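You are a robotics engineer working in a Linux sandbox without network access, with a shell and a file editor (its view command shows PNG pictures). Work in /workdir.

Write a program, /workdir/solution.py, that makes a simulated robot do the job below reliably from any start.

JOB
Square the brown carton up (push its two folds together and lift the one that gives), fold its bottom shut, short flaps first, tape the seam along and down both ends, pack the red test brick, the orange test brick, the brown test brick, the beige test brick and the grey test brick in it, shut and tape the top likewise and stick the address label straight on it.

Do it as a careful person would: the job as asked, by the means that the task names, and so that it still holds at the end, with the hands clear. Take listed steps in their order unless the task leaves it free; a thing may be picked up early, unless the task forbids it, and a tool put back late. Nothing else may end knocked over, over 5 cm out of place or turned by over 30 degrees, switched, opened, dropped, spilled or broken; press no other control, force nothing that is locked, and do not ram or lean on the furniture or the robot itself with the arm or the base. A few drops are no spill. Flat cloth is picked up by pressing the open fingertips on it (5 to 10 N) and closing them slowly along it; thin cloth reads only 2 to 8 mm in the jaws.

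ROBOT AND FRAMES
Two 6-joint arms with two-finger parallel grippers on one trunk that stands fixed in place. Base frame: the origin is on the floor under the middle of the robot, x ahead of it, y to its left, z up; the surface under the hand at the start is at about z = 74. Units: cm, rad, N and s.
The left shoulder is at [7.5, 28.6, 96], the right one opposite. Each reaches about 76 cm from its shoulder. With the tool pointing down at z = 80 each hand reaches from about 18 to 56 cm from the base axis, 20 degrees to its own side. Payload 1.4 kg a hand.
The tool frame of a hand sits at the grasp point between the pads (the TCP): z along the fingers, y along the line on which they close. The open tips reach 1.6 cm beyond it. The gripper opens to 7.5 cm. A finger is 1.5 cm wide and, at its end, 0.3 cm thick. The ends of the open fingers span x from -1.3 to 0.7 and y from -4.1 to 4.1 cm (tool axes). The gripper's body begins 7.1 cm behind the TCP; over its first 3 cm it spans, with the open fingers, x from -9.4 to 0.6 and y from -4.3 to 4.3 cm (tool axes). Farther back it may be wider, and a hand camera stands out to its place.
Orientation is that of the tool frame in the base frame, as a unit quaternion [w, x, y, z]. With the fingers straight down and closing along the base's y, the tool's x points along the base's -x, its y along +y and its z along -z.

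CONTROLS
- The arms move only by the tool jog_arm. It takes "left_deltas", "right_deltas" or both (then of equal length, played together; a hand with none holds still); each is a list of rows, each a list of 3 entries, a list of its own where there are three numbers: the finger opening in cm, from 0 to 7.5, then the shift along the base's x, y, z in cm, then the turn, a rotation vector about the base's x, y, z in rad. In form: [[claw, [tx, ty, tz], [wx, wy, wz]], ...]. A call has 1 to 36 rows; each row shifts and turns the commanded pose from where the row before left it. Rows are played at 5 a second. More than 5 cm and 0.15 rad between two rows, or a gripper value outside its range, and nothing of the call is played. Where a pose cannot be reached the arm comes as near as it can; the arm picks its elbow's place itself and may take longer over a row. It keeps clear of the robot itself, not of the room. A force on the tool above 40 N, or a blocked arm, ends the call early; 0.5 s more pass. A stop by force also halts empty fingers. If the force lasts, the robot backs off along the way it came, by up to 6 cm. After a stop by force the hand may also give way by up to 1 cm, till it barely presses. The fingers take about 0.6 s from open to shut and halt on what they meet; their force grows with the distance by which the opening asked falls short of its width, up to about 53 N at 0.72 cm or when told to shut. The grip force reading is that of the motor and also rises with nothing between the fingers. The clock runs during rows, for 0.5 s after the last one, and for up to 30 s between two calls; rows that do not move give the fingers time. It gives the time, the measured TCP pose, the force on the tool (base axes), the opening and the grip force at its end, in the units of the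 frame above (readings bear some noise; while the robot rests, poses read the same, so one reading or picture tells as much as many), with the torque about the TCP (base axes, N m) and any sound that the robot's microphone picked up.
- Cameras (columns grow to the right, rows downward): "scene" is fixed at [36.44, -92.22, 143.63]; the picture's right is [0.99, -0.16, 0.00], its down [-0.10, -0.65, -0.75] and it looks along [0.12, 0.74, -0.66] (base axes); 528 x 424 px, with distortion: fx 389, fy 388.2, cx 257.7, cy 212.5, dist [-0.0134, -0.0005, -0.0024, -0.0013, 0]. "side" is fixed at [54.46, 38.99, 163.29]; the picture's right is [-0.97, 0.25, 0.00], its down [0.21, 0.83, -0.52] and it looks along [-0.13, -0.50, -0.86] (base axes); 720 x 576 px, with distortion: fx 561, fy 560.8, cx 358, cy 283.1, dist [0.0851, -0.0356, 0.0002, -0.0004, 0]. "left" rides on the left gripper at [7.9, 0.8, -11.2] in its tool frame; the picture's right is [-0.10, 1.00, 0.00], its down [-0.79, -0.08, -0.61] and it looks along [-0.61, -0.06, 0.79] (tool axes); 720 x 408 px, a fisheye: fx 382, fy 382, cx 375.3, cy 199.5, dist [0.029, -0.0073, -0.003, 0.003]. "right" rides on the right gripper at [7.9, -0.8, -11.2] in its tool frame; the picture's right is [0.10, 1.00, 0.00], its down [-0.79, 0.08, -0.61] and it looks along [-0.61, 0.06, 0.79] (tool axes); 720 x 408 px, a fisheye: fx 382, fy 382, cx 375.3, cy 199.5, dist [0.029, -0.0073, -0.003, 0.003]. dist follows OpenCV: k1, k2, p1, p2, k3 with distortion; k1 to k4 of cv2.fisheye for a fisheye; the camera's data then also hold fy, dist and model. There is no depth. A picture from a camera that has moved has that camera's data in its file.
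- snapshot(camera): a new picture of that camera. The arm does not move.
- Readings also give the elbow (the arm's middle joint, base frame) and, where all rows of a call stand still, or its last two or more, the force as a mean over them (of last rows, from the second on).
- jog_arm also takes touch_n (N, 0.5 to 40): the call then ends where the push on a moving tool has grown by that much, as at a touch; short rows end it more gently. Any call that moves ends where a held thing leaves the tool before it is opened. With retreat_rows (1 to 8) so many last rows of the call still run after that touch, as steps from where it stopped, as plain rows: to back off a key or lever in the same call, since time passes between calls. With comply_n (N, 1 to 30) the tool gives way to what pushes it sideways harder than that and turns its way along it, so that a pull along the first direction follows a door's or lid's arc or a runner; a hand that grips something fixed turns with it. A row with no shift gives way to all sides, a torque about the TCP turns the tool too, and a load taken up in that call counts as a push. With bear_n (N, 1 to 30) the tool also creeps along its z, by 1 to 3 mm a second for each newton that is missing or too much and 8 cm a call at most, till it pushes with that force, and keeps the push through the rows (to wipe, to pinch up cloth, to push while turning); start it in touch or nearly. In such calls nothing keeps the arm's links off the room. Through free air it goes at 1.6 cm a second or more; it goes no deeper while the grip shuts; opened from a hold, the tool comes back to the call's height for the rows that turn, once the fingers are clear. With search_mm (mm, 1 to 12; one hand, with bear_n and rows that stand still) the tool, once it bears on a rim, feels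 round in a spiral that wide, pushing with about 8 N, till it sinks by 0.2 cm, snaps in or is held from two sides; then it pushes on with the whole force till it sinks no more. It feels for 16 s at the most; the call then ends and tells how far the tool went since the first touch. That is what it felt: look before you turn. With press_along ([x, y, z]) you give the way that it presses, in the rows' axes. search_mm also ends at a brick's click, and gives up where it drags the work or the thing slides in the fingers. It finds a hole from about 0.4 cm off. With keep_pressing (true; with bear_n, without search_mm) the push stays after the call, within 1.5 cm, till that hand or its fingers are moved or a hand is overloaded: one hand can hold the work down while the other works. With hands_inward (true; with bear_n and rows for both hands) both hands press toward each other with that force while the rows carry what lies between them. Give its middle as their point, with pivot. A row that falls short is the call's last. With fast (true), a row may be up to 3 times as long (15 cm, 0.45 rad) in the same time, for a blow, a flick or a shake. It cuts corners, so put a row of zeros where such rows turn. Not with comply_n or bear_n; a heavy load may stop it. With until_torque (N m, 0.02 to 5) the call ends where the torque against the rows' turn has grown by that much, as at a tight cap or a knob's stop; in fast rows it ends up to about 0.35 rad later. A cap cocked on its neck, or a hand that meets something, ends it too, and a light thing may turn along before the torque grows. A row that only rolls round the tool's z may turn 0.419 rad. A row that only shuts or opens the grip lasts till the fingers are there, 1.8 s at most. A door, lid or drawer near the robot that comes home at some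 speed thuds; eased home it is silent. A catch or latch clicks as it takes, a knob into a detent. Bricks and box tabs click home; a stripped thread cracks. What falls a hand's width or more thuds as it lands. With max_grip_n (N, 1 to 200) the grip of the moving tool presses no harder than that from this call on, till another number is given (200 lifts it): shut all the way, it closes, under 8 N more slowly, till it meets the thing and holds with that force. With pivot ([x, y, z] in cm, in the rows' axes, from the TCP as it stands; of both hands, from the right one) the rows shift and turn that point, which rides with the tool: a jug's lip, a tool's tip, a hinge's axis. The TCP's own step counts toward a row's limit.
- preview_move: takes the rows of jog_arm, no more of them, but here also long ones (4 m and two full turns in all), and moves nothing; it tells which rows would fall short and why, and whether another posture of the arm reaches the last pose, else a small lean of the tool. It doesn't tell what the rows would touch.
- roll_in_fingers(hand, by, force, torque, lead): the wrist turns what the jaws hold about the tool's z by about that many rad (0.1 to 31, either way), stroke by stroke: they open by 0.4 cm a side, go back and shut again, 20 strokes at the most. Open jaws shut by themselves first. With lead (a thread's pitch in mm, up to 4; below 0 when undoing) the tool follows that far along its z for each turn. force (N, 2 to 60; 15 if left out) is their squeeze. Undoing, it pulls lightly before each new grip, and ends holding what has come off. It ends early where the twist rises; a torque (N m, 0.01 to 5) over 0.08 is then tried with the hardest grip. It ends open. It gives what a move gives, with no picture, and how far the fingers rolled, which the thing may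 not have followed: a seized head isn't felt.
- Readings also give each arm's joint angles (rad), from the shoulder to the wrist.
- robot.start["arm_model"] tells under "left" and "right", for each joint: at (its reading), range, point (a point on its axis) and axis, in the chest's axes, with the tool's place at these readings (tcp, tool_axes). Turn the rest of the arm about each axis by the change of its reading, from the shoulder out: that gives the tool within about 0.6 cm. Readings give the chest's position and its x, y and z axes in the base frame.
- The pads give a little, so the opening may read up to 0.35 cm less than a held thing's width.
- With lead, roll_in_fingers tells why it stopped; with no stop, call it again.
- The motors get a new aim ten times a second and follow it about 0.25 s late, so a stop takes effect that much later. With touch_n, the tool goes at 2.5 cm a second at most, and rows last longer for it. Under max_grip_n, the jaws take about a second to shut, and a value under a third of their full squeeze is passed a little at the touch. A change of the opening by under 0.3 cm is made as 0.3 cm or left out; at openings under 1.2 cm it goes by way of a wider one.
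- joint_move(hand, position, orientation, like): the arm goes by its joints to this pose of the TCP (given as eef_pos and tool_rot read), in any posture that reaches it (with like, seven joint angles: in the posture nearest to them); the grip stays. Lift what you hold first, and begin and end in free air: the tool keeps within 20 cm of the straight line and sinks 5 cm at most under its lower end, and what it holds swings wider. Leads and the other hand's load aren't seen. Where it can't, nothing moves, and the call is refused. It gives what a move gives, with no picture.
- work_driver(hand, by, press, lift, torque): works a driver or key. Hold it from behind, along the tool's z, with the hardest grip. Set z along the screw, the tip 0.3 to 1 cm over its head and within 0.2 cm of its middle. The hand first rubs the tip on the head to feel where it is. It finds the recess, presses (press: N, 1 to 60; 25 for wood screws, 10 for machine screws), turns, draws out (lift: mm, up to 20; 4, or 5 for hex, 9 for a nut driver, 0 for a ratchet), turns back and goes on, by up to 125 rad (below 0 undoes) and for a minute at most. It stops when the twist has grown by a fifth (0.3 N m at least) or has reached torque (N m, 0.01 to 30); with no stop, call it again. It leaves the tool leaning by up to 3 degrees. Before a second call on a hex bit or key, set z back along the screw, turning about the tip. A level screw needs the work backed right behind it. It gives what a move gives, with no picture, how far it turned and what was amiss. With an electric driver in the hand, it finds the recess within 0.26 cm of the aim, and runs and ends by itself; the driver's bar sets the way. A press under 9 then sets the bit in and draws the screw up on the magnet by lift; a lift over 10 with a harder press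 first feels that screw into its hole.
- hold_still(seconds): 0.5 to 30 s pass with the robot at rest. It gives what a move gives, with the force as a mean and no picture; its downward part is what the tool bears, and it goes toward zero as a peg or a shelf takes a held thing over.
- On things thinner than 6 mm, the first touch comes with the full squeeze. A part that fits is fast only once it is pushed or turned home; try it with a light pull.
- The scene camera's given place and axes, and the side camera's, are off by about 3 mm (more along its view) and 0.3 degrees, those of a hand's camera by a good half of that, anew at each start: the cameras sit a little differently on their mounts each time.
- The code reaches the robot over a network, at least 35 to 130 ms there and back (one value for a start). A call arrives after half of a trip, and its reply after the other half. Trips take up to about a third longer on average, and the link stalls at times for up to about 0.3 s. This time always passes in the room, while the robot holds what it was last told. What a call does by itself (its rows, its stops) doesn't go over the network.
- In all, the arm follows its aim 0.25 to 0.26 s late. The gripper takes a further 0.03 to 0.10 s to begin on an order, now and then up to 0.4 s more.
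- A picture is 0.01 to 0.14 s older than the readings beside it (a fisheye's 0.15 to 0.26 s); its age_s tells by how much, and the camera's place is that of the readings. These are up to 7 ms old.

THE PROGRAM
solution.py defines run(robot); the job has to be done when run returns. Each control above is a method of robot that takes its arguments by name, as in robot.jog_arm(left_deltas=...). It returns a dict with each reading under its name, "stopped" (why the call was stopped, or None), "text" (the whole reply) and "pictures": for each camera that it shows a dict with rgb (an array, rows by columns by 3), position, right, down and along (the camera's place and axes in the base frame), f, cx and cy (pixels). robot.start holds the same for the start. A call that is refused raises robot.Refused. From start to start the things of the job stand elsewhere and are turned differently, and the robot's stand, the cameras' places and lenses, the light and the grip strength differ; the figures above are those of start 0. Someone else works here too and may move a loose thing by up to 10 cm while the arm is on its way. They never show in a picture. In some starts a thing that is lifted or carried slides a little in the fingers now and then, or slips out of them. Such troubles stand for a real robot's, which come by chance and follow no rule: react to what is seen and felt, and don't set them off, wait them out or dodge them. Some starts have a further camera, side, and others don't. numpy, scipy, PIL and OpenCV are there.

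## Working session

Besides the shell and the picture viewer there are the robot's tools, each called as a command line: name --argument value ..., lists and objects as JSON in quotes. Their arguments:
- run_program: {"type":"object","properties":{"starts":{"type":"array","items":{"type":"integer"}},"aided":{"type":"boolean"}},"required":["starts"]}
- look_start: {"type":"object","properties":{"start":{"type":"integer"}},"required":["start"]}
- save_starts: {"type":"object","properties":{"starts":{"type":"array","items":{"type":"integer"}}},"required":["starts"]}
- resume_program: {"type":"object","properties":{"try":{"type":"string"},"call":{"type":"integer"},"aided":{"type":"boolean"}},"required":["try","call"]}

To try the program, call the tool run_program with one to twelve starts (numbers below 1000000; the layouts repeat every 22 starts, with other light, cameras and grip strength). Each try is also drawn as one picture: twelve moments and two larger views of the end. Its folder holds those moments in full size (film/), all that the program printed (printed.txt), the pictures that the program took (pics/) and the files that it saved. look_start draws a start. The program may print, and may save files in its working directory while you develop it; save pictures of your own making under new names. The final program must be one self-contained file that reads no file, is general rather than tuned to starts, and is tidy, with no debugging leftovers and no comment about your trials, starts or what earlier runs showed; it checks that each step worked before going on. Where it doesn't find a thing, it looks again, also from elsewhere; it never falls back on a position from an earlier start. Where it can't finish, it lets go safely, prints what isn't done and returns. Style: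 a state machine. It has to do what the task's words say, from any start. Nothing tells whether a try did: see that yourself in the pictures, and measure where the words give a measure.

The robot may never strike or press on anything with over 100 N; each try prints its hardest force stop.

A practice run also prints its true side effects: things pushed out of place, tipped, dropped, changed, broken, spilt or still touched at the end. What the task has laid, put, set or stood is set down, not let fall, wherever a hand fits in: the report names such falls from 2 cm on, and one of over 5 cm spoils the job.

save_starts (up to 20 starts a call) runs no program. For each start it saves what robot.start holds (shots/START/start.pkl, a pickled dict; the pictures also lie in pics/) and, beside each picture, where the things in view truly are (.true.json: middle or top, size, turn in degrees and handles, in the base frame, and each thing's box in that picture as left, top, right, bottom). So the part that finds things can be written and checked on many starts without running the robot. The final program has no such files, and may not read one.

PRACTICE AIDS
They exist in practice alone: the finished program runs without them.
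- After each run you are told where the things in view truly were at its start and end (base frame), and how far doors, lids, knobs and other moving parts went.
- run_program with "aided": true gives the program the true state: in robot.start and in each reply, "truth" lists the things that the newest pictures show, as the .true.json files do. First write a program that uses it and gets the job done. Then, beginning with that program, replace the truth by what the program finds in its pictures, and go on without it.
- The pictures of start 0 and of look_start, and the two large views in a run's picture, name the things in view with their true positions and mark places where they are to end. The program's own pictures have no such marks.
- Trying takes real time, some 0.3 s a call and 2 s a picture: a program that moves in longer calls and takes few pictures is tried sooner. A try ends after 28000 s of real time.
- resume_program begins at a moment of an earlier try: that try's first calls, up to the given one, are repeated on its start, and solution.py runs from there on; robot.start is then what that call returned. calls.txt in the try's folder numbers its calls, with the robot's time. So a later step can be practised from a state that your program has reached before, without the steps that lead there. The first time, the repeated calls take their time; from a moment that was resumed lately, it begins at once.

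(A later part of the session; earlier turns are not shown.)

```bash
cd /workdir && wc -l src/*.py && cat dev/x && cat dev/o && cat dev/harness.py 2>/dev/null | head -150
```

```text
  201 src/a_base.py
  132 src/b_rig.py
   53 src/c_clear.py
  163 src/c_shapes.py
  321 src/d_eyes.py
  147 src/e_job.py
   61 src/f_gun.py
  179 src/g_square.py
  134 src/h_flaps.py
   85 src/i_tape.py
    5 src/z_job.py
 1481 total
#!/bin/bash
# usage: dev/x [try call] < experiment source
cd /workdir; mkdir -p exps; n=$(ls exps | wc -l); cat > exps/e$n.py
if [ -n "$1" ]; then R="(\"$1\", $2)"; else R=None; fi
(cat src/a_base.py src/b_rig.py $(ls src/[c-z]_*.py) dev/harness.py $(ls dev/common.py 2>/dev/null) exps/e$n.py; echo; echo "RESUME = $R") > solution.py; python3 -m py_compile solution.py && echo built e$n
#!/bin/bash
# print the latest log, trimmed
cd /workdir; cat $(dev/l)/log.txt | sed -E 's/stops so far: [0-9]+, the hardest at [0-9]+ N( .. )?//' | grep -v '^#[0-9]* t[0-9]* \(jog\|hol\) .* $' | cut -c1-${1:-220}


# ---------------------------------------------------------------- dev harness
import pickle as _pk, os as _os, glob as _glob, time as _time, sys as _sys
np.set_printoptions(precision=2, suppress=True, linewidth=200)
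_LOG = open('log.txt', 'w', buffering=1)
_print = print
def print(*a, **k): _print(*a, **k, file=_LOG)
_STD = ('time:', 'left_', 'right_', 'chest ', 'right joints', 'left joints', 'taken')


class Spy:
    def __init__(self, robot):
        self._r = robot; self.start = robot.start; self.Refused = robot.Refused; self.n = 0; self.truth = robot.start.get('truth'); self.verbose = True; self.hist = []; self.rig = None; self.extra = {}

    def __getattr__(self, name):
        f = getattr(self._r, name)

        def call(**kw):
            self.flush()
            r = f(**kw)
            self.n += 1
            if r.get('truth') is not None: self.truth = r['truth']
            self.pending = self.n
            if name not in ('snapshot', 'preview_move'):
                notes = [l for l in r['text'].split('\n') if l.strip() and not l.startswith(_STD)]
                if self.verbose or notes or r['stopped']:
                    hs = [h for h in HANDS if h + '_deltas' in kw or kw.get('hand') == h] or HANDS
                    print('#%d t%.0f %s' % (self.n, r['time'], name[:3]), ' | '.join('%s p%s F%s w%.2f' % (h[0], np.round(r[h + '_eef_pos'], 1), np.round(r.get(h + '_mean force', r[h + '_wrist_force']), 0), r[h + '_grip_width']) for h in hs), ' // '.join(notes).replace('the force on the tool changed by as much as was asked','TOUCH').replace("; the commanded pose now lies on the row's line, as far along as the tool got",' (aim on line)')[:400])
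            elif name == 'preview_move':
                print('#%d preview' % self.n, r['text'][:500])
            return r
        return call

    pending = None
    snap = staticmethod(lambda: None)

    def flush(self):
        if self.pending and self.rig is not None:
            n = self.pending; self.pending = None; self.snap()
            self.saved[n] = _pk.dumps(dict(aim={h: (self.rig.aim[h].p, self.rig.aim[h].R) for h in HANDS}, sent={h: (self.rig.sent[h].p, self.rig.sent[h].R) for h in HANDS}, drag=self.rig.drag, claw=self.rig.claw, extra=self.extra, last={k: v for k, v in self.rig.last.items() if k not in ('pictures', 'truth', 'arm_model')}))

    def dump(self):
        self.flush()
        _pk.dump((self.model, self.saved), open('ckpt.pkl', 'wb'))


def boot(robot):
    spy = Spy(robot); spy.saved = {}
    if RESUME:
        spy.model, saved = _pk.load(open('/workdir/runs/%s/ckpt.pkl' % RESUME[0], 'rb'))
        spy.n = RESUME[1]; spy.saved = {k: v for k, v in saved.items() if k <= spy.n}
        st = _pk.loads(saved[spy.n]); spy.extra = st['extra']
        rig = Rig(spy); rig.aim = {h: Pose(*st['aim'][h]) for h in HANDS}; rig.claw = st['claw']; rig.sent = {h: Pose(*st.get('sent', st['aim'])[h]) for h in HANDS}; rig.drag = st.get('drag', rig.drag)
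        if 'left_eef_pos' not in rig.last: rig.last = st['last']
    else:
        spy.model = {k: robot.start[k] for k in ('arm_model', 'chest position')}
        rig = Rig(spy)
    spy.rig = rig
    return spy, rig


def T(spy, name):
    th = spy.truth['things'] if isinstance(spy.truth, dict) else spy.truth
    return [t for t in th if t['name'] == name]


def report(spy, tag='', cams=()):
    seen = {}
    for c in cams:
        spy.snapshot(camera=c)
        for t in (spy.truth['things'] if isinstance(spy.truth, dict) else spy.truth or []): seen[t['name']] = t
    if not cams:
        for t in (spy.truth['things'] if isinstance(spy.truth, dict) else spy.truth or []): seen[t['name']] = t
    out = []
    for n, t in sorted(seen.items()):
        if 'now' in t and abs(t['now']) > 2.5 and n.split()[2:] not in (['back', 'wall'], ['right', 'wall']): out.append('%s %.0f' % (''.join(w[0] if w != 'back' else 'k' for w in n.split()[2:]), t['now']))
    for n in ('brown carton', 'red tape gun'):
        if n in seen: t = seen[n]; out.append('%s %s yaw %s tilt %s' % (n[-6:], t['centre'], t.get('yaw'), t.get('tilt')))
    print('   TRUE', tag, '; '.join(out))
    return seen


def run(robot):
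    spy, rig = boot(robot)
    try:
        experiment(spy, rig)
    finally:
        spy.dump()
```

```bash
cd /workdir && cat src/a_base.py src/b_rig.py src/c_clear.py
```

```text
import itertools
import math
import re
from functools import lru_cache, partial

import cv2
import numpy as np
from scipy.optimize import least_squares
from scipy.spatial.transform import Rotation

X, Y, Z = np.eye(3)
HANDS = ("left", "right")
OPEN = 7.5
TABLE = 74.0
TIP = np.array([0, 0, 1.6])


def vec(*v):
    return np.array(v, float)


def unit(v):
    v = np.asarray(v, float)
    return v / np.linalg.norm(v)


def from_rotvec(v):
    return cv2.Rodrigues(np.array(v, float))[0]


def rotvec(R):
    return Rotation.from_matrix(R).as_rotvec()


def turn(axis, degrees):
    """Rotation matrix about an axis."""
    return from_rotvec(unit(axis) * math.radians(degrees))


def frame(z, x_hint):
    """Tool axes with the fingers along z and the camera's side towards x_hint."""
    z = unit(z)
    x = unit(np.asarray(x_hint, float) - z * np.dot(x_hint, z))
    return np.column_stack([x, np.cross(z, x), z])


def wrap(degrees, period=360.0):
    return (degrees + period / 2) % period - period / 2


class Pose:
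    """A place and axes; a * b chains two poses, a(points) maps points."""

    def __init__(self, p=(0, 0, 0), R=None):
        self.p = np.array(p, float)
        self.R = np.eye(3) if R is None else np.array(R, float)

    def __mul__(self, other):
        return Pose(self.p + self.R @ other.p, self.R @ other.R)

    def __call__(self, points):
        return np.asarray(points, float) @ self.R.T + self.p

    def inv(self):
        return Pose(-self.R.T @ self.p, self.R.T)

    def shifted(self, d):
        return Pose(self.p + np.asarray(d, float), self.R)

    def turned(self, R, about=None):
        about = self.p if about is None else np.asarray(about, float)
        return Pose(about + R @ (self.p - about), R @ self.R)

    def towards(self, other, t):
        return Pose(self.p + t * (other.p - self.p), from_rotvec(t * rotvec(other.R @ self.R.T)) @ self.R)

    def gap(self, other):
        """Distance in cm and angle in degrees to another pose."""
        return np.linalg.norm(other.p - self.p), math.degrees(np.linalg.norm(rotvec(other.R @ self.R.T)))


class Arm:
    """The six joints of one arm in closed form; the left arm mirrors the right."""

    LIMITS = np.array([[-148, 173], [-88, 118], [14, 175], [-88, 88], [2, 178], [-118, 118]], float)
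    RESERVE = np.array([[3, -3], [3, -3], [12, -3], [3, -3], [3, -3], [3, -3]], float)
    SPRINGS = np.radians([8000, 8000, 8000, 1000, 1000, 1000])  # N cm per degree
    UPPER, FORE, FORE_TILT, WRIST, HAND, OFFSET = 26.4, 25.22, 13.76, 7.4, 16.63, 4.4

    def __init__(self, hand, error=np.zeros(9)):
        self.sign = 1 if hand == "right" else -1
        self.calibrate(error)

    def calibrate(self, error):
        """error holds the degrees by which each joint stands beyond its reading, then the tool's shift in mid reach."""
        self.offsets = np.array(error[:6], float)
        self.limits = self.LIMITS + self.offsets[:, None]
        self.base = vec(6, -30 * self.sign, 96)
        middle = Pose((38, -18 * self.sign, 85), frame(-Z, -X))
        self.base = self.base + middle.p + error[6:9] - self.chain(self.solve(middle)[0] + self.offsets)[0].p

    def solve(self, pose):
        """Joint angles in degrees for a pose, and the reach left over in cm."""
        x, _, z = pose.R.T
        wrist = pose.p - self.OFFSET * x - self.HAND * z - self.base
        out = unit(vec(wrist[0], wrist[1], 0))
        pitch = math.atan2(-z[2], z @ out)
        yaw = math.asin(np.clip(z @ np.cross(Z, out), -1, 1))
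        under = -math.sin(pitch) * out - math.cos(pitch) * Z
        roll = math.atan2(np.cross(under, x) @ z, under @ x)
        r, h = wrist @ out - 2 - self.WRIST * math.cos(pitch), wrist[2] + self.WRIST * math.sin(pitch)
        span = math.hypot(r, h)
        bend = math.acos(np.clip((span ** 2 - self.UPPER ** 2 - self.FORE ** 2) / (2 * self.UPPER * self.FORE), -1, 1))
        lean = math.atan2(r, h) - math.atan2(self.FORE * math.sin(bend), self.UPPER + self.FORE * math.cos(bend))
        swing, lean, bend, pitch, yaw, roll = np.degrees([math.atan2(out[1], out[0]), lean, bend, pitch, yaw, roll])
        elbow = bend + self.FORE_TILT
        q = vec(self.sign * swing, lean, elbow, wrap(pitch - lean - elbow + 90), 90 - self.sign * yaw, self.sign * roll)
        return q, self.UPPER + self.FORE - span

    def chain(self, q):
        """The tool's pose at these joint angles, with each joint's axis and a point on it."""
        s = self.sign
        R, at = turn(Z, s * q[0]), self.base
        axes, points = [s * Z], [at]
        links = [(2 * X, Y, q[1]), (self.UPPER * Z, Y, q[2] - 90),
                 (self.FORE * (turn(Y, -self.FORE_TILT) @ X), Y, q[3]),
                 (self.WRIST * X, -s * Z, q[4] - 90), (0 * X, s * X, q[5])]
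        for link, axis, angle in links:
            at = at + R @ link
            axes.append(R @ axis)
            points.append(at)
            R = R @ turn(axis, angle)
        tool = Pose(at, R) * Pose((self.HAND, 0, -self.OFFSET), frame(X, -Z))
        return tool, np.array(axes), np.array(points)

    def lean(self, pose, force, at=None):
        """The command under which the soft arm rests at a pose while it exerts a force at a point."""
        q, _ = self.solve(pose)
        tool, axes, points = self.chain(q)
        at = pose(TIP) if at is None else at
        bent = self.chain(q + np.cross(axes, at - points) @ force / self.SPRINGS)[0]
        return bent * tool.inv() * pose

    def nearest(self, pose):
        """The pose itself if it is within reach, else one that keeps its fingertips and gives up some of its turn."""
        low, high = (self.limits + self.RESERVE).T
        q, spare = self.solve(pose)
        if spare > 0 and (low <= q).all() and (q <= high).all():
            return pose

        def miss(angles):
            tool = self.chain(angles)[0]
            return np.r_[tool(TIP) - pose(TIP), 4 * rotvec(tool.R @ pose.R.T)]

        return self.chain(least_squares(miss, np.clip(q, low + 0.1, high - 0.1), bounds=(low, high), max_nfev=25).x)[0]

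    def swing(self, start, end):
        """The poses, one a row, on the way from one pose to another with every joint turning evenly."""
        a, b = (self.solve(self.nearest(pose))[0] for pose in (start, end))
        count = max(1, math.ceil(np.abs(b - a).max() / 6))
        return [self.chain(a + (i + 1) / count * (b - a))[0] for i in range(count)]

    def margin(self, *poses):
        """Degrees to the nearest joint limit over these poses; a cm of spare reach counts as ten."""
        worst = np.inf
        for pose in poses:
            q, spare = self.solve(pose)
            worst = min(worst, (q - self.limits[:, 0]).min(), (self.limits[:, 1] - q).min(), 10 * spare)
        return worst


ARMS = {hand: Arm(hand) for hand in HANDS}  # as they truly are, once calibrated
NOMINAL = {hand: Arm(hand) for hand in HANDS}  # as the robot takes them to be


def tip(R, point):
    """The tool pose with these axes whose fingertips are at a point."""
    return Pose(np.asarray(point, float) - R @ TIP, R)


def heading(azimuth, dip, camera=-Z):
    """Tool axes with the fingers pointing along an azimuth and so many degrees below the horizon."""
    return frame(turn(Z, azimuth) @ turn(Y, dip) @ X, camera)


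def plumb(ahead, left):
    """Tool axes with the camera to the left and the fingers pointing down, swung ahead and left by so many degrees."""
    return turn(Y, -ahead) @ turn(X, left) @ frame(-Z, Y)


def level(point, yaw):
    return Pose(point, turn(Z, yaw))


def yaw_of(pose):
    return math.degrees(math.atan2(pose.R[1, 0], pose.R[0, 0]))


def nudge(step):
    """A small pose from a shift in cm and a rotation vector in degrees."""
    return Pose(step[:3], from_rotvec(np.radians(step[3:6])))


class Rig:
    """Both arms: keeps track of the poses aimed at and plays paths as rows, with the joints' friction made up for."""

    FRICTION = vec(0.27, 0.9, 0.35, 0.57, 0.47, 0.42)  # degrees by which each joint trails its command
    SAG = vec(0, 0.15, -0.8, 0, 0, 0)

    def __init__(self, robot):
        self.robot = robot
        self.last = robot.start
        self.aim = {h: self.pose(h) for h in HANDS}
        self.sent = {h: self.reading(h) for h in HANDS}
        self.drag = {h: np.zeros(6) for h in HANDS}
        self.claw = {h: OPEN for h in HANDS}

    def reading(self, hand):
        w, x, y, z = self.last[hand + "_tool_rot"]
        return Pose(self.last[hand + "_eef_pos"], Rotation.from_quat([x, y, z, w]).as_matrix())

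    def joints(self, hand):
        return np.degrees(np.delete(self.last[hand + "_joint angles"], 2))

    def pose(self, hand):
        return ARMS[hand].chain(self.joints(hand) + ARMS[hand].offsets)[0]

    def calibrate(self, hand, error):
        arm = ARMS[hand]
        motors = arm.solve(self.aim[hand])[0] - arm.offsets
        arm.calibrate(error)
        self.aim[hand] = arm.chain(motors + arm.offsets)[0]

    def force(self, hand):
        return np.array(self.last.get(hand + "_mean force", self.last[hand + "_wrist_force"]))

    def width(self, hand):
        return self.last[hand + "_grip_width"]

    def commands(self, hand, poses):
        """What to command for these poses: each joint leads by its friction, in the way that it goes."""
        arm, out = ARMS[hand], []
        low, high = (arm.LIMITS + arm.RESERVE / 2).T
        before = arm.solve(self.aim[hand])[0]
        for pose in poses:
            q = arm.solve(pose)[0]
            self.drag[hand] = np.clip(self.drag[hand] + np.clip(3 * (q - before), -0.7, 0.7), -1, 1)
            motors = q - arm.offsets + self.drag[hand] * self.FRICTION + self.SAG
            out.append(NOMINAL[hand].chain(np.clip(motors, low, high))[0])
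            before = q
        return out

    def even(self, paths):
        """The same paths with every step that is too long for a row split up."""
        out, before = {h: [] for h in paths}, dict(self.aim)
        for step in zip(*paths.values()):
            gaps = [before[h].gap(pose) for h, (pose, _) in zip(paths, step)]
            n = max(1, *(math.ceil(max(d / 3.6, a / 6.5)) for d, a in gaps))
            for h, (pose, claw) in zip(paths, step):
                out[h] += [(before[h].towards(pose, (i + 1) / n), claw) for i in range(n)]
                before[h] = pose
        return out

    def play(self, paths, **options):
        """Plays, for each hand named, a list of (pose, opening), one a row. Tells whether all rows ran."""
        paths = {h: [(ARMS[h].nearest(pose), claw) for pose, claw in path] for h, path in paths.items()}
        count = max(len(path) for path in paths.values())
        paths = self.even({h: list(path) + [path[-1]] * (count - len(path)) for h, path in paths.items()})
        count = max(len(path) for path in paths.values())
        calls = -(-count // 36)
        size = -(-count // calls)
        for first in range(0, count, size):
            parts = {h: path[first:first + size] for h, path in paths.items()}
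            sent = {h: self.commands(h, [pose for pose, _ in part]) for h, part in parts.items()}
            rows = {h + "_deltas": [[float(claw), (b.p - a.p).tolist(), rotvec(b.R @ a.R.T).tolist()]
                                    for a, b, (_, claw) in zip([self.sent[h]] + sent[h], sent[h], part)]
                    for h, part in parts.items()}
            self.last = self.robot.jog_arm(**rows, **options)
            short = re.search(r"out of reach.*?row (\d+)", self.last["text"])
            row = int(short[1]) - 1 if short else -1
            for hand, part in parts.items():
                self.aim[hand], self.sent[hand], self.claw[hand] = part[row][0], sent[hand][row], part[row][1]
                if self.last["stopped"]:
                    self.aim[hand], self.sent[hand] = self.pose(hand), self.reading(hand)
            if self.last["stopped"] or short:
                return False
        return True

    def move(self, speed=3.0, spin=6.0, rest=1, claws=None, options=None, **goals):
        """Takes the hands named through their poses in straight lines, in step with each other."""
        goals = {h: [g] if isinstance(g, Pose) else list(g) for h, g in goals.items()}
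        claws = {**self.claw, **(claws or {})}
        paths = {h: [] for h in goals}
        here = dict(self.aim)
        for k in range(max(len(g) for g in goals.values())):
            there = {h: g[min(k, len(g) - 1)] for h, g in goals.items()}
            gaps = [here[h].gap(there[h]) for h in goals]
            n = max(1, *(math.ceil(max(d / speed, a / spin) - 1e-6) for d, a in gaps))
            for h in goals:
                paths[h] += [(here[h].towards(there[h], (i + 1) / n), claws[h]) for i in range(n)]
            here = there
        return self.play({h: path + [path[-1]] * rest for h, path in paths.items()}, **(options or {}))

    def grip(self, hand, claw, rows=3, **options):
        return self.play({hand: [(self.aim[hand], claw)] * rows}, **options)

    def wait(self, seconds):
        self.last = self.robot.hold_still(seconds=seconds)

    def glide(self, claws=None, **goals):
        """Takes the hands named through their poses with every joint turning evenly."""
        claws, paths = {**self.claw, **(claws or {})}, {}
        for hand, goal in goals.items():
            stops = [self.aim[hand], *([goal] if isinstance(goal, Pose) else goal)]
            poses = [pose for a, b in zip(stops, stops[1:]) for pose in ARMS[hand].swing(a, b)]
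            paths[hand] = [(pose, claws[hand]) for pose in poses + poses[-1:]]
        return self.play(paths)

    def settle(self, within=0.35, **expected):
        """In free air, corrects the command till the tools are read where they are expected."""
        expected = {hand: ARMS[hand].nearest(pose) for hand, pose in expected.items()}
        for _ in range(2):
            goals = {}
            for hand, pose in expected.items():
                distance, angle = self.pose(hand).gap(pose)
                if distance > within or angle > 2:
                    goals[hand] = self.aim[hand]
                    self.aim[hand] = self.pose(hand) * pose.inv() * self.aim[hand]
                    self.sent[hand] = self.commands(hand, [self.aim[hand]])[0]
            if not goals:
                break
            self.move(**goals, speed=1.5)



class Block:
    """An upright or tilted box that the hands keep clear of."""

    def __init__(self, pose, size):
        self.pose, self.half = pose, np.asarray(size, float) / 2

    def distance(self, points):
        q = np.abs(self.pose.inv()(points)) - self.half
        return np.linalg.norm(np.maximum(q, 0), axis=-1) + np.minimum(q.max(-1), 0)


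def blocks_of(parts):
    """A block round each of a thing's parts."""
    return [Block(pose * Pose((prism.corners.min(0) + prism.corners.max(0)) / 2), np.ptp(prism.corners, axis=0)) for pose, prism in parts]


@lru_cache(maxsize=64)
def finger_balls(opening):
    """Spheres (x, y, z, radius) in the tool frame that fill the two wedge-shaped fingers."""
    balls = []
    for t in np.linspace(0, 1, 9):
        r = 0.15 + 1.2 * t
        for x in np.linspace(0.7 - r, -1.3 - 8.1 * t + r, 2 + int(4 * t)):
            balls += [(x, side * (opening / 2 + r), 1.45 - 8.4 * t, r) for side in (1, -1)]
    return np.array(balls)


def arm_balls(hand, pose, opening):
    """Spheres in the base frame that fill the fingers, the hand, its camera, the wrist and the forearm."""
    arm = ARMS[hand]
    own = [(x, y, -8.6, 1.6) for x in (-7.9, -5.6, -3.2, -0.9) for y in (-2.8, 0, 2.8)]
    own += [(-4.4, 0, z, 3.1) for z in (-11.5, -14)]
    own += [(x, -0.1 * arm.sign * x, -11.8, 0.7) for x in np.linspace(0, 7, 6)] + [(8.6, -0.8 * arm.sign, -12.1, 2.0)]
    balls = np.vstack([finger_balls(opening), own])
    balls[:, :3] = pose(balls[:, :3])
    _, axes, at = arm.chain(arm.solve(pose)[0])
    up, fore = -arm.sign * axes[4], unit(turn(axes[2], arm.FORE_TILT) @ (at[3] - at[2]))
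    rest = [(*at[4], 3.6), (*(at[4] + 4 * up), 3.4), (*(at[4] + 7.5 * up), 3.0), (*at[3], 4.0)]
    rest += [(*(at[3] - t * fore), 3.2) for t in np.linspace(4, 24, 6)]
    rest += [(*(at[1] + t * (at[2] - at[1])), 4.2) for t in np.linspace(0, 1, 7)]
    return np.vstack([balls, rest])


def clearance(balls, blocks):
    """The least gap between spheres and blocks."""
    return min(((block.distance(balls[:, :3]) - balls[:, 3]).min() for block in blocks), default=np.inf)


def apart(balls, others):
    """The least gap between two sets of spheres."""
    return (np.linalg.norm(balls[:, None, :3] - others[:, :3], axis=2) - balls[:, 3:] - others[:, 3]).min()
```

```bash
cd /workdir && cat src/c_shapes.py src/e_job.py src/f_gun.py
```

```text
# Colours as the logarithms of red over green and green over blue, lit and shaded, with the range of the
# logarithm of brightness. All are taken relative to the table, which cancels the light and the camera's cast.
COLOURS = {
    "card": ((0.29, 0.39), (0.36, 0.50), (-1.0, 0.6)),
    "red": ((0.70, 0.22), (0.95, 0.29), (-1.4, 0.1)),
    "orange": ((0.58, 0.52), (0.69, 0.74), (-1.2, 0.3)),
    "brown": ((0.33, 0.25), (0.45, 0.35), (-1.4, -0.1)),
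    "beige": ((0.22, 0.39), (0.26, 0.48), (-0.7, 0.6)),
    "grey": ((0.11, 0.09), (0.10, 0.07), (-0.9, 0.3)),
    "white": ((0.06, 0.04), (0.14, 0.12), (0.35, 1.2)),
    "plastic": ((0.75, 0.05), (1.25, 0.25), (-1.0, 0.5)),
    "tape": ((0.38, 0.55), (0.62, 1.00), (-1.0, 0.5)),
    "hole": (None, None, (-9, -0.8)),
}


def likeness(features, colour):
    """From 0 to 1: how well pixels (brightness and two colour ratios) match a colour."""
    lit, shaded, (dark, bright) = COLOURS[colour]
    miss = (np.maximum(dark - features[..., 0], 0) + np.maximum(features[..., 0] - bright, 0)) ** 2 / 0.2 ** 2
    if lit:
        span, off = np.float32(shaded) - np.float32(lit), features[..., 1:] - np.float32(lit)
        off = off - np.clip(off @ span / (span @ span), 0, 1)[..., None] * span
        miss = miss + (off ** 2).sum(-1) / (0.045 + 0.1 * math.hypot(*lit)) ** 2
    return np.exp(-0.5 * miss ** 1.5)


class Prism:
    """A convex outline, counter-clockwise in the x-y plane, drawn out along z; it keeps points along its edges."""

    def __init__(self, outline, low, high, colour, spacing=0.8):
        outline = np.array(outline, float)
        n = len(outline)
        sides = np.roll(outline, -1, 0) - outline
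        normals = np.array([unit((dy, -dx, 0)) for dx, dy in sides])
        self.normals = np.vstack([normals, -Z, Z])
        self.offsets = np.r_[(normals[:, :2] * outline).sum(1), -low, high]
        self.corners = np.array([(*p, z) for z in (low, high) for p in outline])
        self.colour = colour
        edges = [(i + k * n, (i + 1) % n + k * n, i, n + k) for i in range(n) for k in (0, 1)]
        edges += [(i, i + n, i, (i - 1) % n) for i in range(n) if high - low > spacing]
        marks = []
        for a, b, *faces in edges:
            a, b = self.corners[a], self.corners[b]
            count = max(1, round(np.linalg.norm(b - a) / spacing))
            marks += [(*(a + (k + 0.5) / count * (b - a)), *unit(b - a), *faces) for k in range(count)]
        marks = np.array(marks)
        self.points, self.ways, self.faces = marks[:, :3], marks[:, 3:6], marks[:, 6:].astype(int)

    def contour(self, eye):
        """The edge points on the outline as seen from a place, and the way out across it at each."""
        front = (self.normals @ eye > self.offsets)[self.faces]
        keep = front[:, 0] != front[:, 1]
        points = self.points[keep]
        out = np.cross(self.ways[keep], points - eye)
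        out *= np.sign((out * self.normals[self.faces[keep]].sum(1)).sum(1))[:, None]
        return points, out / np.maximum(np.linalg.norm(out, axis=1), 1e-9)[:, None]

    def hit(self, eye, points):
        """At what fraction of the way from the eye to each point the ray enters; infinite where it misses."""
        rates = (points - eye) @ self.normals.T
        at = (self.offsets - self.normals @ eye) / np.where(np.abs(rates) < 1e-9, 1e-9, rates)
        enter, leave = np.where(rates < 0, at, 0).max(1), np.where(rates < 0, np.inf, at).min(1)
        return np.where(enter < leave, enter, np.inf)


def slab(xs, ys, zs, colour, spacing=0.8):
    return Prism([(xs[0], ys[0]), (xs[1], ys[0]), (xs[1], ys[1]), (xs[0], ys[1])], *zs, colour, spacing)


def disc(x, y, radius, zs, colour, sides=24):
    angles = np.linspace(0, 2 * np.pi, sides, endpoint=False)
    return Prism(np.c_[x + radius * np.cos(angles), y + radius * np.sin(angles)], *zs, colour, 1.5)


# The carton's frame lies in the middle of its upper opening: x across the seam and away from the robot, y along it.
LENGTH, WIDTH, WALL, FLAP, BOARD = 24.7, 17.7, 10.1, 8.6, 0.35
SHORT, LONG = 12.2, 8.7  # from the middle to the hinges of the short and the long flaps
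SKIN = (-BOARD / 2, BOARD / 2)
WALLS = (slab(SKIN, (-12.2, 12.2), (-WALL, 0), "card", 1.0), slab(SKIN, (-8.7, 8.7), (0.3 - WALL, -0.3), "card", 1.0))
FLAPS = (slab(SKIN, (-11.9, 11.9), (0, FLAP), "card", 1.0), slab(SKIN, (-8.2, 8.2), (0, FLAP), "card", 1.0))
SPREAD, SHUT = (0, 0, 0, 0), (90, 90, 90, 90)


def carton(pose, upper, lower, angle=90):
    """The carton's panels; its flaps' angles go far, left, near, right, and angle is that between its walls."""
    across = 17 * (turn(Z, angle) @ -Y)
    near_left, near_right = vec(-8.5, 12, 0), vec(-8.5, -12, 0)
    corners = (near_right + across, near_left + across, near_left, near_right)
    parts = []
    for i in range(4):
        a, b = corners[i], corners[(i + 1) % 4]
        out = unit(np.cross(b - a, Z))
        wall = pose * Pose((a + b) / 2 + BOARD / 2 * out, frame(Z, out))
        sunk = BOARD * (i % 2)
        parts += [(wall, WALLS[i % 2]), (wall * Pose(-sunk * Z, turn(Y, -upper[i])), FLAPS[i % 2]),
                  (wall * Pose((sunk - WALL) * Z, turn(Y, 180 + lower[i])), FLAPS[i % 2])]
    return parts


LYING = Pose((-WALL / 2, 0, WIDTH / 2), turn(Y, -90))  # the carton's frame above the middle of the wall it lies on

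BRICK = vec(9.0, 4.2, 3.2)
BRICK_COLOURS = ("red", "orange", "brown", "beige", "grey")
BRICK_BODIES = {c: slab(*np.outer(BRICK, (-0.5, 0.5)), c, 0.6) for c in BRICK_COLOURS}
BRICK_HOLES = [disc(x, 0, 0.7, (1.58, 1.62), "hole", 10) for x in (-2.6, 0, 2.6)]


def brick(pose, colour):
    return [(pose, part) for part in (BRICK_BODIES[colour], *BRICK_HOLES)]


# The gun's frame lies in its roller: x from the handle towards the roller, y towards the roll.
ROLLER, ROLL, BALANCE = 1.2, vec(-10.45, 5.9, 0), vec(-12, 5, 0)
HANDLE = [(a * x, a * y) for a in (1, -1) for x, y in ((1.05, -1.3), (1.05, 1.3), (0.75, 1.6), (-0.75, 1.6))]
GUN = [(Pose((0, 3.2, 0), frame(X, Y)), Prism(HANDLE, -29.2, -16.6, "plastic")),
       (Pose(ROLL), disc(0, 0, 5.33, (-2.4, 2.5), "tape")), (Pose(ROLL), disc(0, 0, 3.6, (2.5, 2.55), "plastic")),
       (Pose(), disc(0, 0, ROLLER, (2.5, 2.6), "hole", 12))]

LABEL = slab((-5.7, 5.7), (-3.8, 3.8), (-0.02, 0.02), "white")
LABEL_HEIGHT, FEEDER = 7.5, vec(11.8, 12, 7.5)


def gun_lying(x, y, yaw):
    """The gun on its side with the middle of its roll at a place on the table."""
    return level((x, y, TABLE + 2.9), yaw) * Pose(-ROLL)


def on_table(numbers, height=0.0):
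    return level((*numbers[:2], TABLE + height), numbers[2])


def flat_shape(numbers):
    return carton(on_table(numbers) * LYING, SPREAD, SPREAD, 2)


def tube_shape(numbers):
    """The carton lying with both ends open; the fourth number is the angle between its walls."""
    return carton(on_table(numbers) * LYING, SPREAD, SPREAD, numbers[3])


def rim(taped, numbers):
    """The frame of the standing carton, which rests on its taped bottom or else on the edges of its open flaps."""
    return on_table(numbers, WALL + (BOARD if taped else FLAP))


def standing_shape(taped, numbers):
    """After the place and the angle between the walls come the angles of the upper flaps."""
    return carton(rim(taped, numbers) * Pose((0, 8.5 * math.cos(math.radians(numbers[3])), 0)), numbers[4:], SHUT if taped else SPREAD, numbers[3])


def brick_shape(colour, numbers):
    return brick(on_table(numbers, BRICK[2] / 2), colour)


def gun_shape(numbers):
    return [(gun_lying(*numbers) * pose, part) for pose, part in GUN]


def label_shape(numbers):
    return [(on_table(numbers, LABEL_HEIGHT), LABEL)]


class Setback(Exception):
    """A step did not work out; the state named, or else the same one, is to be tried next."""

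    def __init__(self, reason, state=None):
        super().__init__(reason)
        self.state = state


def other(hand):
    return HANDS[hand == "left"]


def body_points(parts):
    """Spheres of no size along the edges of a thing's parts."""
    points = np.vstack([pose(prism.points[::2]) for pose, prism in parts])
    return np.c_[points, np.zeros(len(points))]


VIEWS = (  # poses of the left and the right hand from which their cameras cover the table
    (Pose((33, 24, 100), heading(-5, 72)), Pose((33, -52, 100), heading(-15, 75))),
    (Pose((42, 28, 98), frame((0.2, -0.2, -1), Y)), Pose((44, -28, 98), frame((0.25, 0, -1), Y))),
    (Pose((42, 6, 98), frame((0.3, 0, -1), (-0.5, -1, 0))), Pose((38, -44, 97), heading(55, 62))),
    (Pose((40, 10, 97), heading(-72, 52)), Pose((28, -36, 97), heading(10, 52))),
)


REST = {"left": Pose((34, 20, 108), heading(-40, 40)), "right": Pose((28, -52, 108), heading(10, 40))}
ROOM = [Block(Pose((55, -20, TABLE - 5)), (66, 200, 10)), Block(Pose((83, 0, 90)), (20, 80, 40))]  # the table, the instruction card


class Bench:
    """What is known about the things on the table, and the ways of finding them."""

    def __init__(self, robot):
        self.robot, self.rig = robot, Rig(robot)
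        self.eyes = Eyes(robot, self.rig)
        self.carton = self.gun = self.label = self.gun_grip = None
        self.bricks = {}
        self.loads = {hand: [] for hand in HANDS}  # the parts of what each hand holds, in its own frame

    def find_bricks(self, shots):
        for colour in BRICK_COLOURS:
            if colour not in self.bricks:
                spots = self.eyes.spots(colour, shots, (22, 78, -25, 52), TABLE + 2.5, 4, 3)
                guesses = [Thing(partial(brick_shape, colour), (*spot, 0)) for spot in spots]
                found = self.eyes.best(guesses, shots, 3, 90, 0.75, self.carton.parts())
                if found and found.sure(20 * math.sqrt(len(shots))):
                    self.bricks[colour] = found

    def find_gun(self, shots, spin=60):
        spots = self.eyes.spots("plastic", shots, (28, 85, -92, -20), TABLE + 5.5, 5, 3)
        found = self.eyes.best([Thing(gun_shape, (*spot, 15)) for spot in spots], shots, 2.25, spin, 0.75, self.carton.parts())
        return found if found and found.sure(40) else None

    def find_label(self, shots):
        spots = self.eyes.spots("white", shots, (46, 76, -15, 35), TABLE + LABEL_HEIGHT, 6, 4)
        found = self.eyes.best([Thing(label_shape, (*spot, 0)) for spot in spots], shots, 3, 50, 0.75)
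        return found if found and found.sure(60, 0.7) else None

    def survey(self):
        """Looks at the table from several sides, finds everything and calibrates the arms on it."""
        rig, eyes = self.rig, self.eyes
        shots = [eyes.develop(name, picture) for name, picture in rig.last.get("pictures", {}).items() if name in eyes.errors]
        self.bricks = {}
        for left, right in VIEWS:
            lower = -2.0 * self.tries * Z
            rig.glide(left=left.shifted(lower), right=right.shifted(lower))
            rig.wait(0.5)
            shots += eyes.shoot("scene", *HANDS)
        fixed = [shot for shot in shots if shot.name not in HANDS]
        self.carton = eyes.best([Thing(flat_shape, (45, -17, 10))], fixed[-2:], 21, 32, 1.5)
        if not self.carton.sure(60):
            raise Setback("the carton was not found")
        self.find_bricks(fixed[:4])
        self.gun = self.find_gun(fixed[-2:])
        if not eyes.calibrate([t for t in (self.carton, self.gun, *self.bricks.values()) if t], shots):
            raise Setback("the hands' cameras could not be matched with the table")
        self.bricks = {colour: thing for colour, thing in self.bricks.items() if thing.sure(150, 0.65)}
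        self.find_bricks(shots)
        self.gun = self.gun if self.gun and self.gun.sure(150) else self.find_gun(shots)
        self.label = self.find_label(shots)
        if not self.gun or not self.label or len(self.bricks) < len(BRICK_COLOURS):
            raise Setback("not everything was found")
        self.gun_home = self.gun.numbers.copy()

    def obstacles(self, *but):
        """Blocks for the bricks on the table and the label feeder."""
        blocks = [Block(on_table(t.numbers, BRICK[2] / 2), BRICK) for colour, t in self.bricks.items() if colour not in but]
        return blocks + [Block(on_table(self.label.numbers, FEEDER[2] / 2) * Pose(2.6 * X), FEEDER)]

    def surroundings(self):
        """Blocks for all that a hand has to keep clear of."""
        gun = [] if self.gun_grip else blocks_of(self.gun.parts()[:2] + self.gun.parts()[3:])
        return ROOM + self.obstacles() + gun + blocks_of(self.carton.parts())

    def balls(self, hand, pose, claw=None):
        """Spheres that fill an arm and what it holds."""
        balls = arm_balls(hand, pose, self.rig.claw[hand] if claw is None else claw)
        if self.loads[hand]:
            balls = np.vstack([balls, body_points([(pose * place, prism) for place, prism in self.loads[hand]])])
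        return balls

    def travel(self, hand, goal, claw=None):
        """Takes a hand to a pose by the plainest route that keeps clear of the things and of the other arm."""
        rig, blocks, start = self.rig, self.surroundings(), self.rig.aim[hand]
        claw = rig.claw[hand] if claw is None else claw
        others = self.balls(other(hand), rig.aim[other(hand)])

        @lru_cache(maxsize=None)
        def room(a, b):
            sweep = [self.balls(hand, pose, claw) for pose in ARMS[hand].swing(a, b)]
            return min(clearance(np.vstack(sweep), blocks), min(apart(balls, others) for balls in sweep[::-2]) - 2)

        leaving, arriving = ([[], [end.shifted(6 * Z)], [end.shifted(13 * Z)], [(end * Pose(-7 * Z)).shifted(4 * Z)]] for end in (start, goal))
        routes = [a + via + b + [goal] for via in ([], [REST[hand]]) for a in leaving for b in arriving]
        enough, best = min(2.5, room(goal, goal) - 0.2), (-np.inf, None)
        for route in sorted(routes, key=len):
            gap = min(room(a, b) for a, b in zip([start] + route, route))
            if gap > best[0] + 0.2:
                best = (gap, route)
            if gap >= enough:
                break
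        self.note("travel %s %.1f via %d" % (hand, best[0], len(best[1]) - 1), quiet=best[0] >= 1.5)
        rig.glide(claws={hand: claw}, **{hand: best[1]})

    def look(self, thing, *cameras, count=40, others=()):
        """Fits a thing to new pictures from the cameras named, and if they don't show it, from all cameras."""
        shots = self.eyes.shoot(*cameras)
        if self.eyes.refind(thing, shots, count, others):
            return True
        shots += self.eyes.shoot(*(name for name in self.eyes.errors if name not in cameras))
        return self.eyes.refind(thing, shots, count, others)

    def approach(self, hand, thing, hover, claw, cameras=None, others=()):
        """Takes a hand to its pose by a thing, hover(), and follows the thing if it is seen to lie elsewhere."""
        for _ in range(4):
            pose = hover()
            self.travel(hand, pose, claw)
            self.rig.settle(**{hand: pose})
            if not self.look(thing, *(cameras or [hand]), others=others):
                return False
            distance, angle = pose.gap(hover())
            if distance < 1.5 and angle < 8:
                return True
        return False


GUN_WEIGHT = 5.0
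WORK = Pose((-19.3, 3.2, -0.4), frame(turn(Y, -15) @ -Z, X))  # the grip for taping, with the camera towards the roller
CARRY = [Pose((-20.3, 3.2, -0.4), frame(turn(Y, -tilt) @ -Z, -X)) for tilt in (20, 30, 42)]  # grips for moving the gun
PARKING = ((43, -60, 30), (41, -66, 20), (48, -72, 0), (48, -78, -10))  # the first two suit both kinds of grip


class Gun(Bench):
    """Picking the tape gun up and laying it down, always with the right hand."""

    def with_gun(self, gun):
        """The command under which the hand carries the gun at a pose."""
        return ARMS["right"].lean(gun * self.gun_grip, GUN_WEIGHT * Z, gun(BALANCE))

    def holds_gun(self):
        return 1.6 < self.rig.width("right") < 3.4 and self.rig.claw["right"] == 0

    def reach(self, grip, *places):
        """The least margin of the arm's joints for a grip on the gun lying at these places."""
        return ARMS["right"].margin(*((gun_lying(*place) * grip).shifted(rise * Z) for place in places for rise in (0, 7)))

    def take_gun(self, grip, rise=3.0):
        rig = self.rig

        def hold():
            return gun_lying(*self.gun.numbers) * grip

        if not self.approach("right", self.gun, lambda: hold().shifted(7 * Z), 6):
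            raise Setback("the tape gun was not where it had been", "seek_gun")
        rig.move(right=[hold().shifted(3.5 * Z), hold()], speed=1.5, rest=2)
        rig.grip("right", 0)
        self.gun_grip, lying = grip, gun_lying(*self.gun.numbers)
        self.loads["right"] = [(grip.inv() * pose, prism) for pose, prism in GUN]
        if self.holds_gun():
            rig.move(right=[self.with_gun(lying), self.with_gun(lying.shifted(rise * Z))], speed=1)
        self.check_gun()

    def check_gun(self):
        if not self.holds_gun():
            self.rig.grip("right", 6)
            self.gun_grip, self.loads["right"] = None, []
            self.rig.move(right=self.rig.aim["right"].shifted(8 * Z))
            raise Setback("the tape gun is not in the hand", "seek_gun")

    def lay_gun(self, place):
        rig, lying = self.rig, gun_lying(*place)
        self.travel("right", self.with_gun(lying.shifted(3 * Z)))
        self.check_gun()
        rig.settle(right=lying.shifted(3 * Z) * self.gun_grip)
        rig.move(right=[self.with_gun(lying.shifted(0.3 * Z)), lying * self.gun_grip], speed=0.7, rest=2)
        rig.grip("right", 6)
        self.gun_grip, self.loads["right"] = None, []
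        rig.move(right=rig.aim["right"].shifted(7 * Z), speed=2, rest=2)
        self.gun.numbers = vec(*place)
        if not self.look(self.gun, "right"):
            raise Setback("the tape gun is not where it was laid", "seek_gun")

    def move_gun(self, place):
        self.take_gun(max(CARRY, key=lambda grip: min(self.reach(grip, self.gun.numbers, place), 20)))
        self.lay_gun(place)
```

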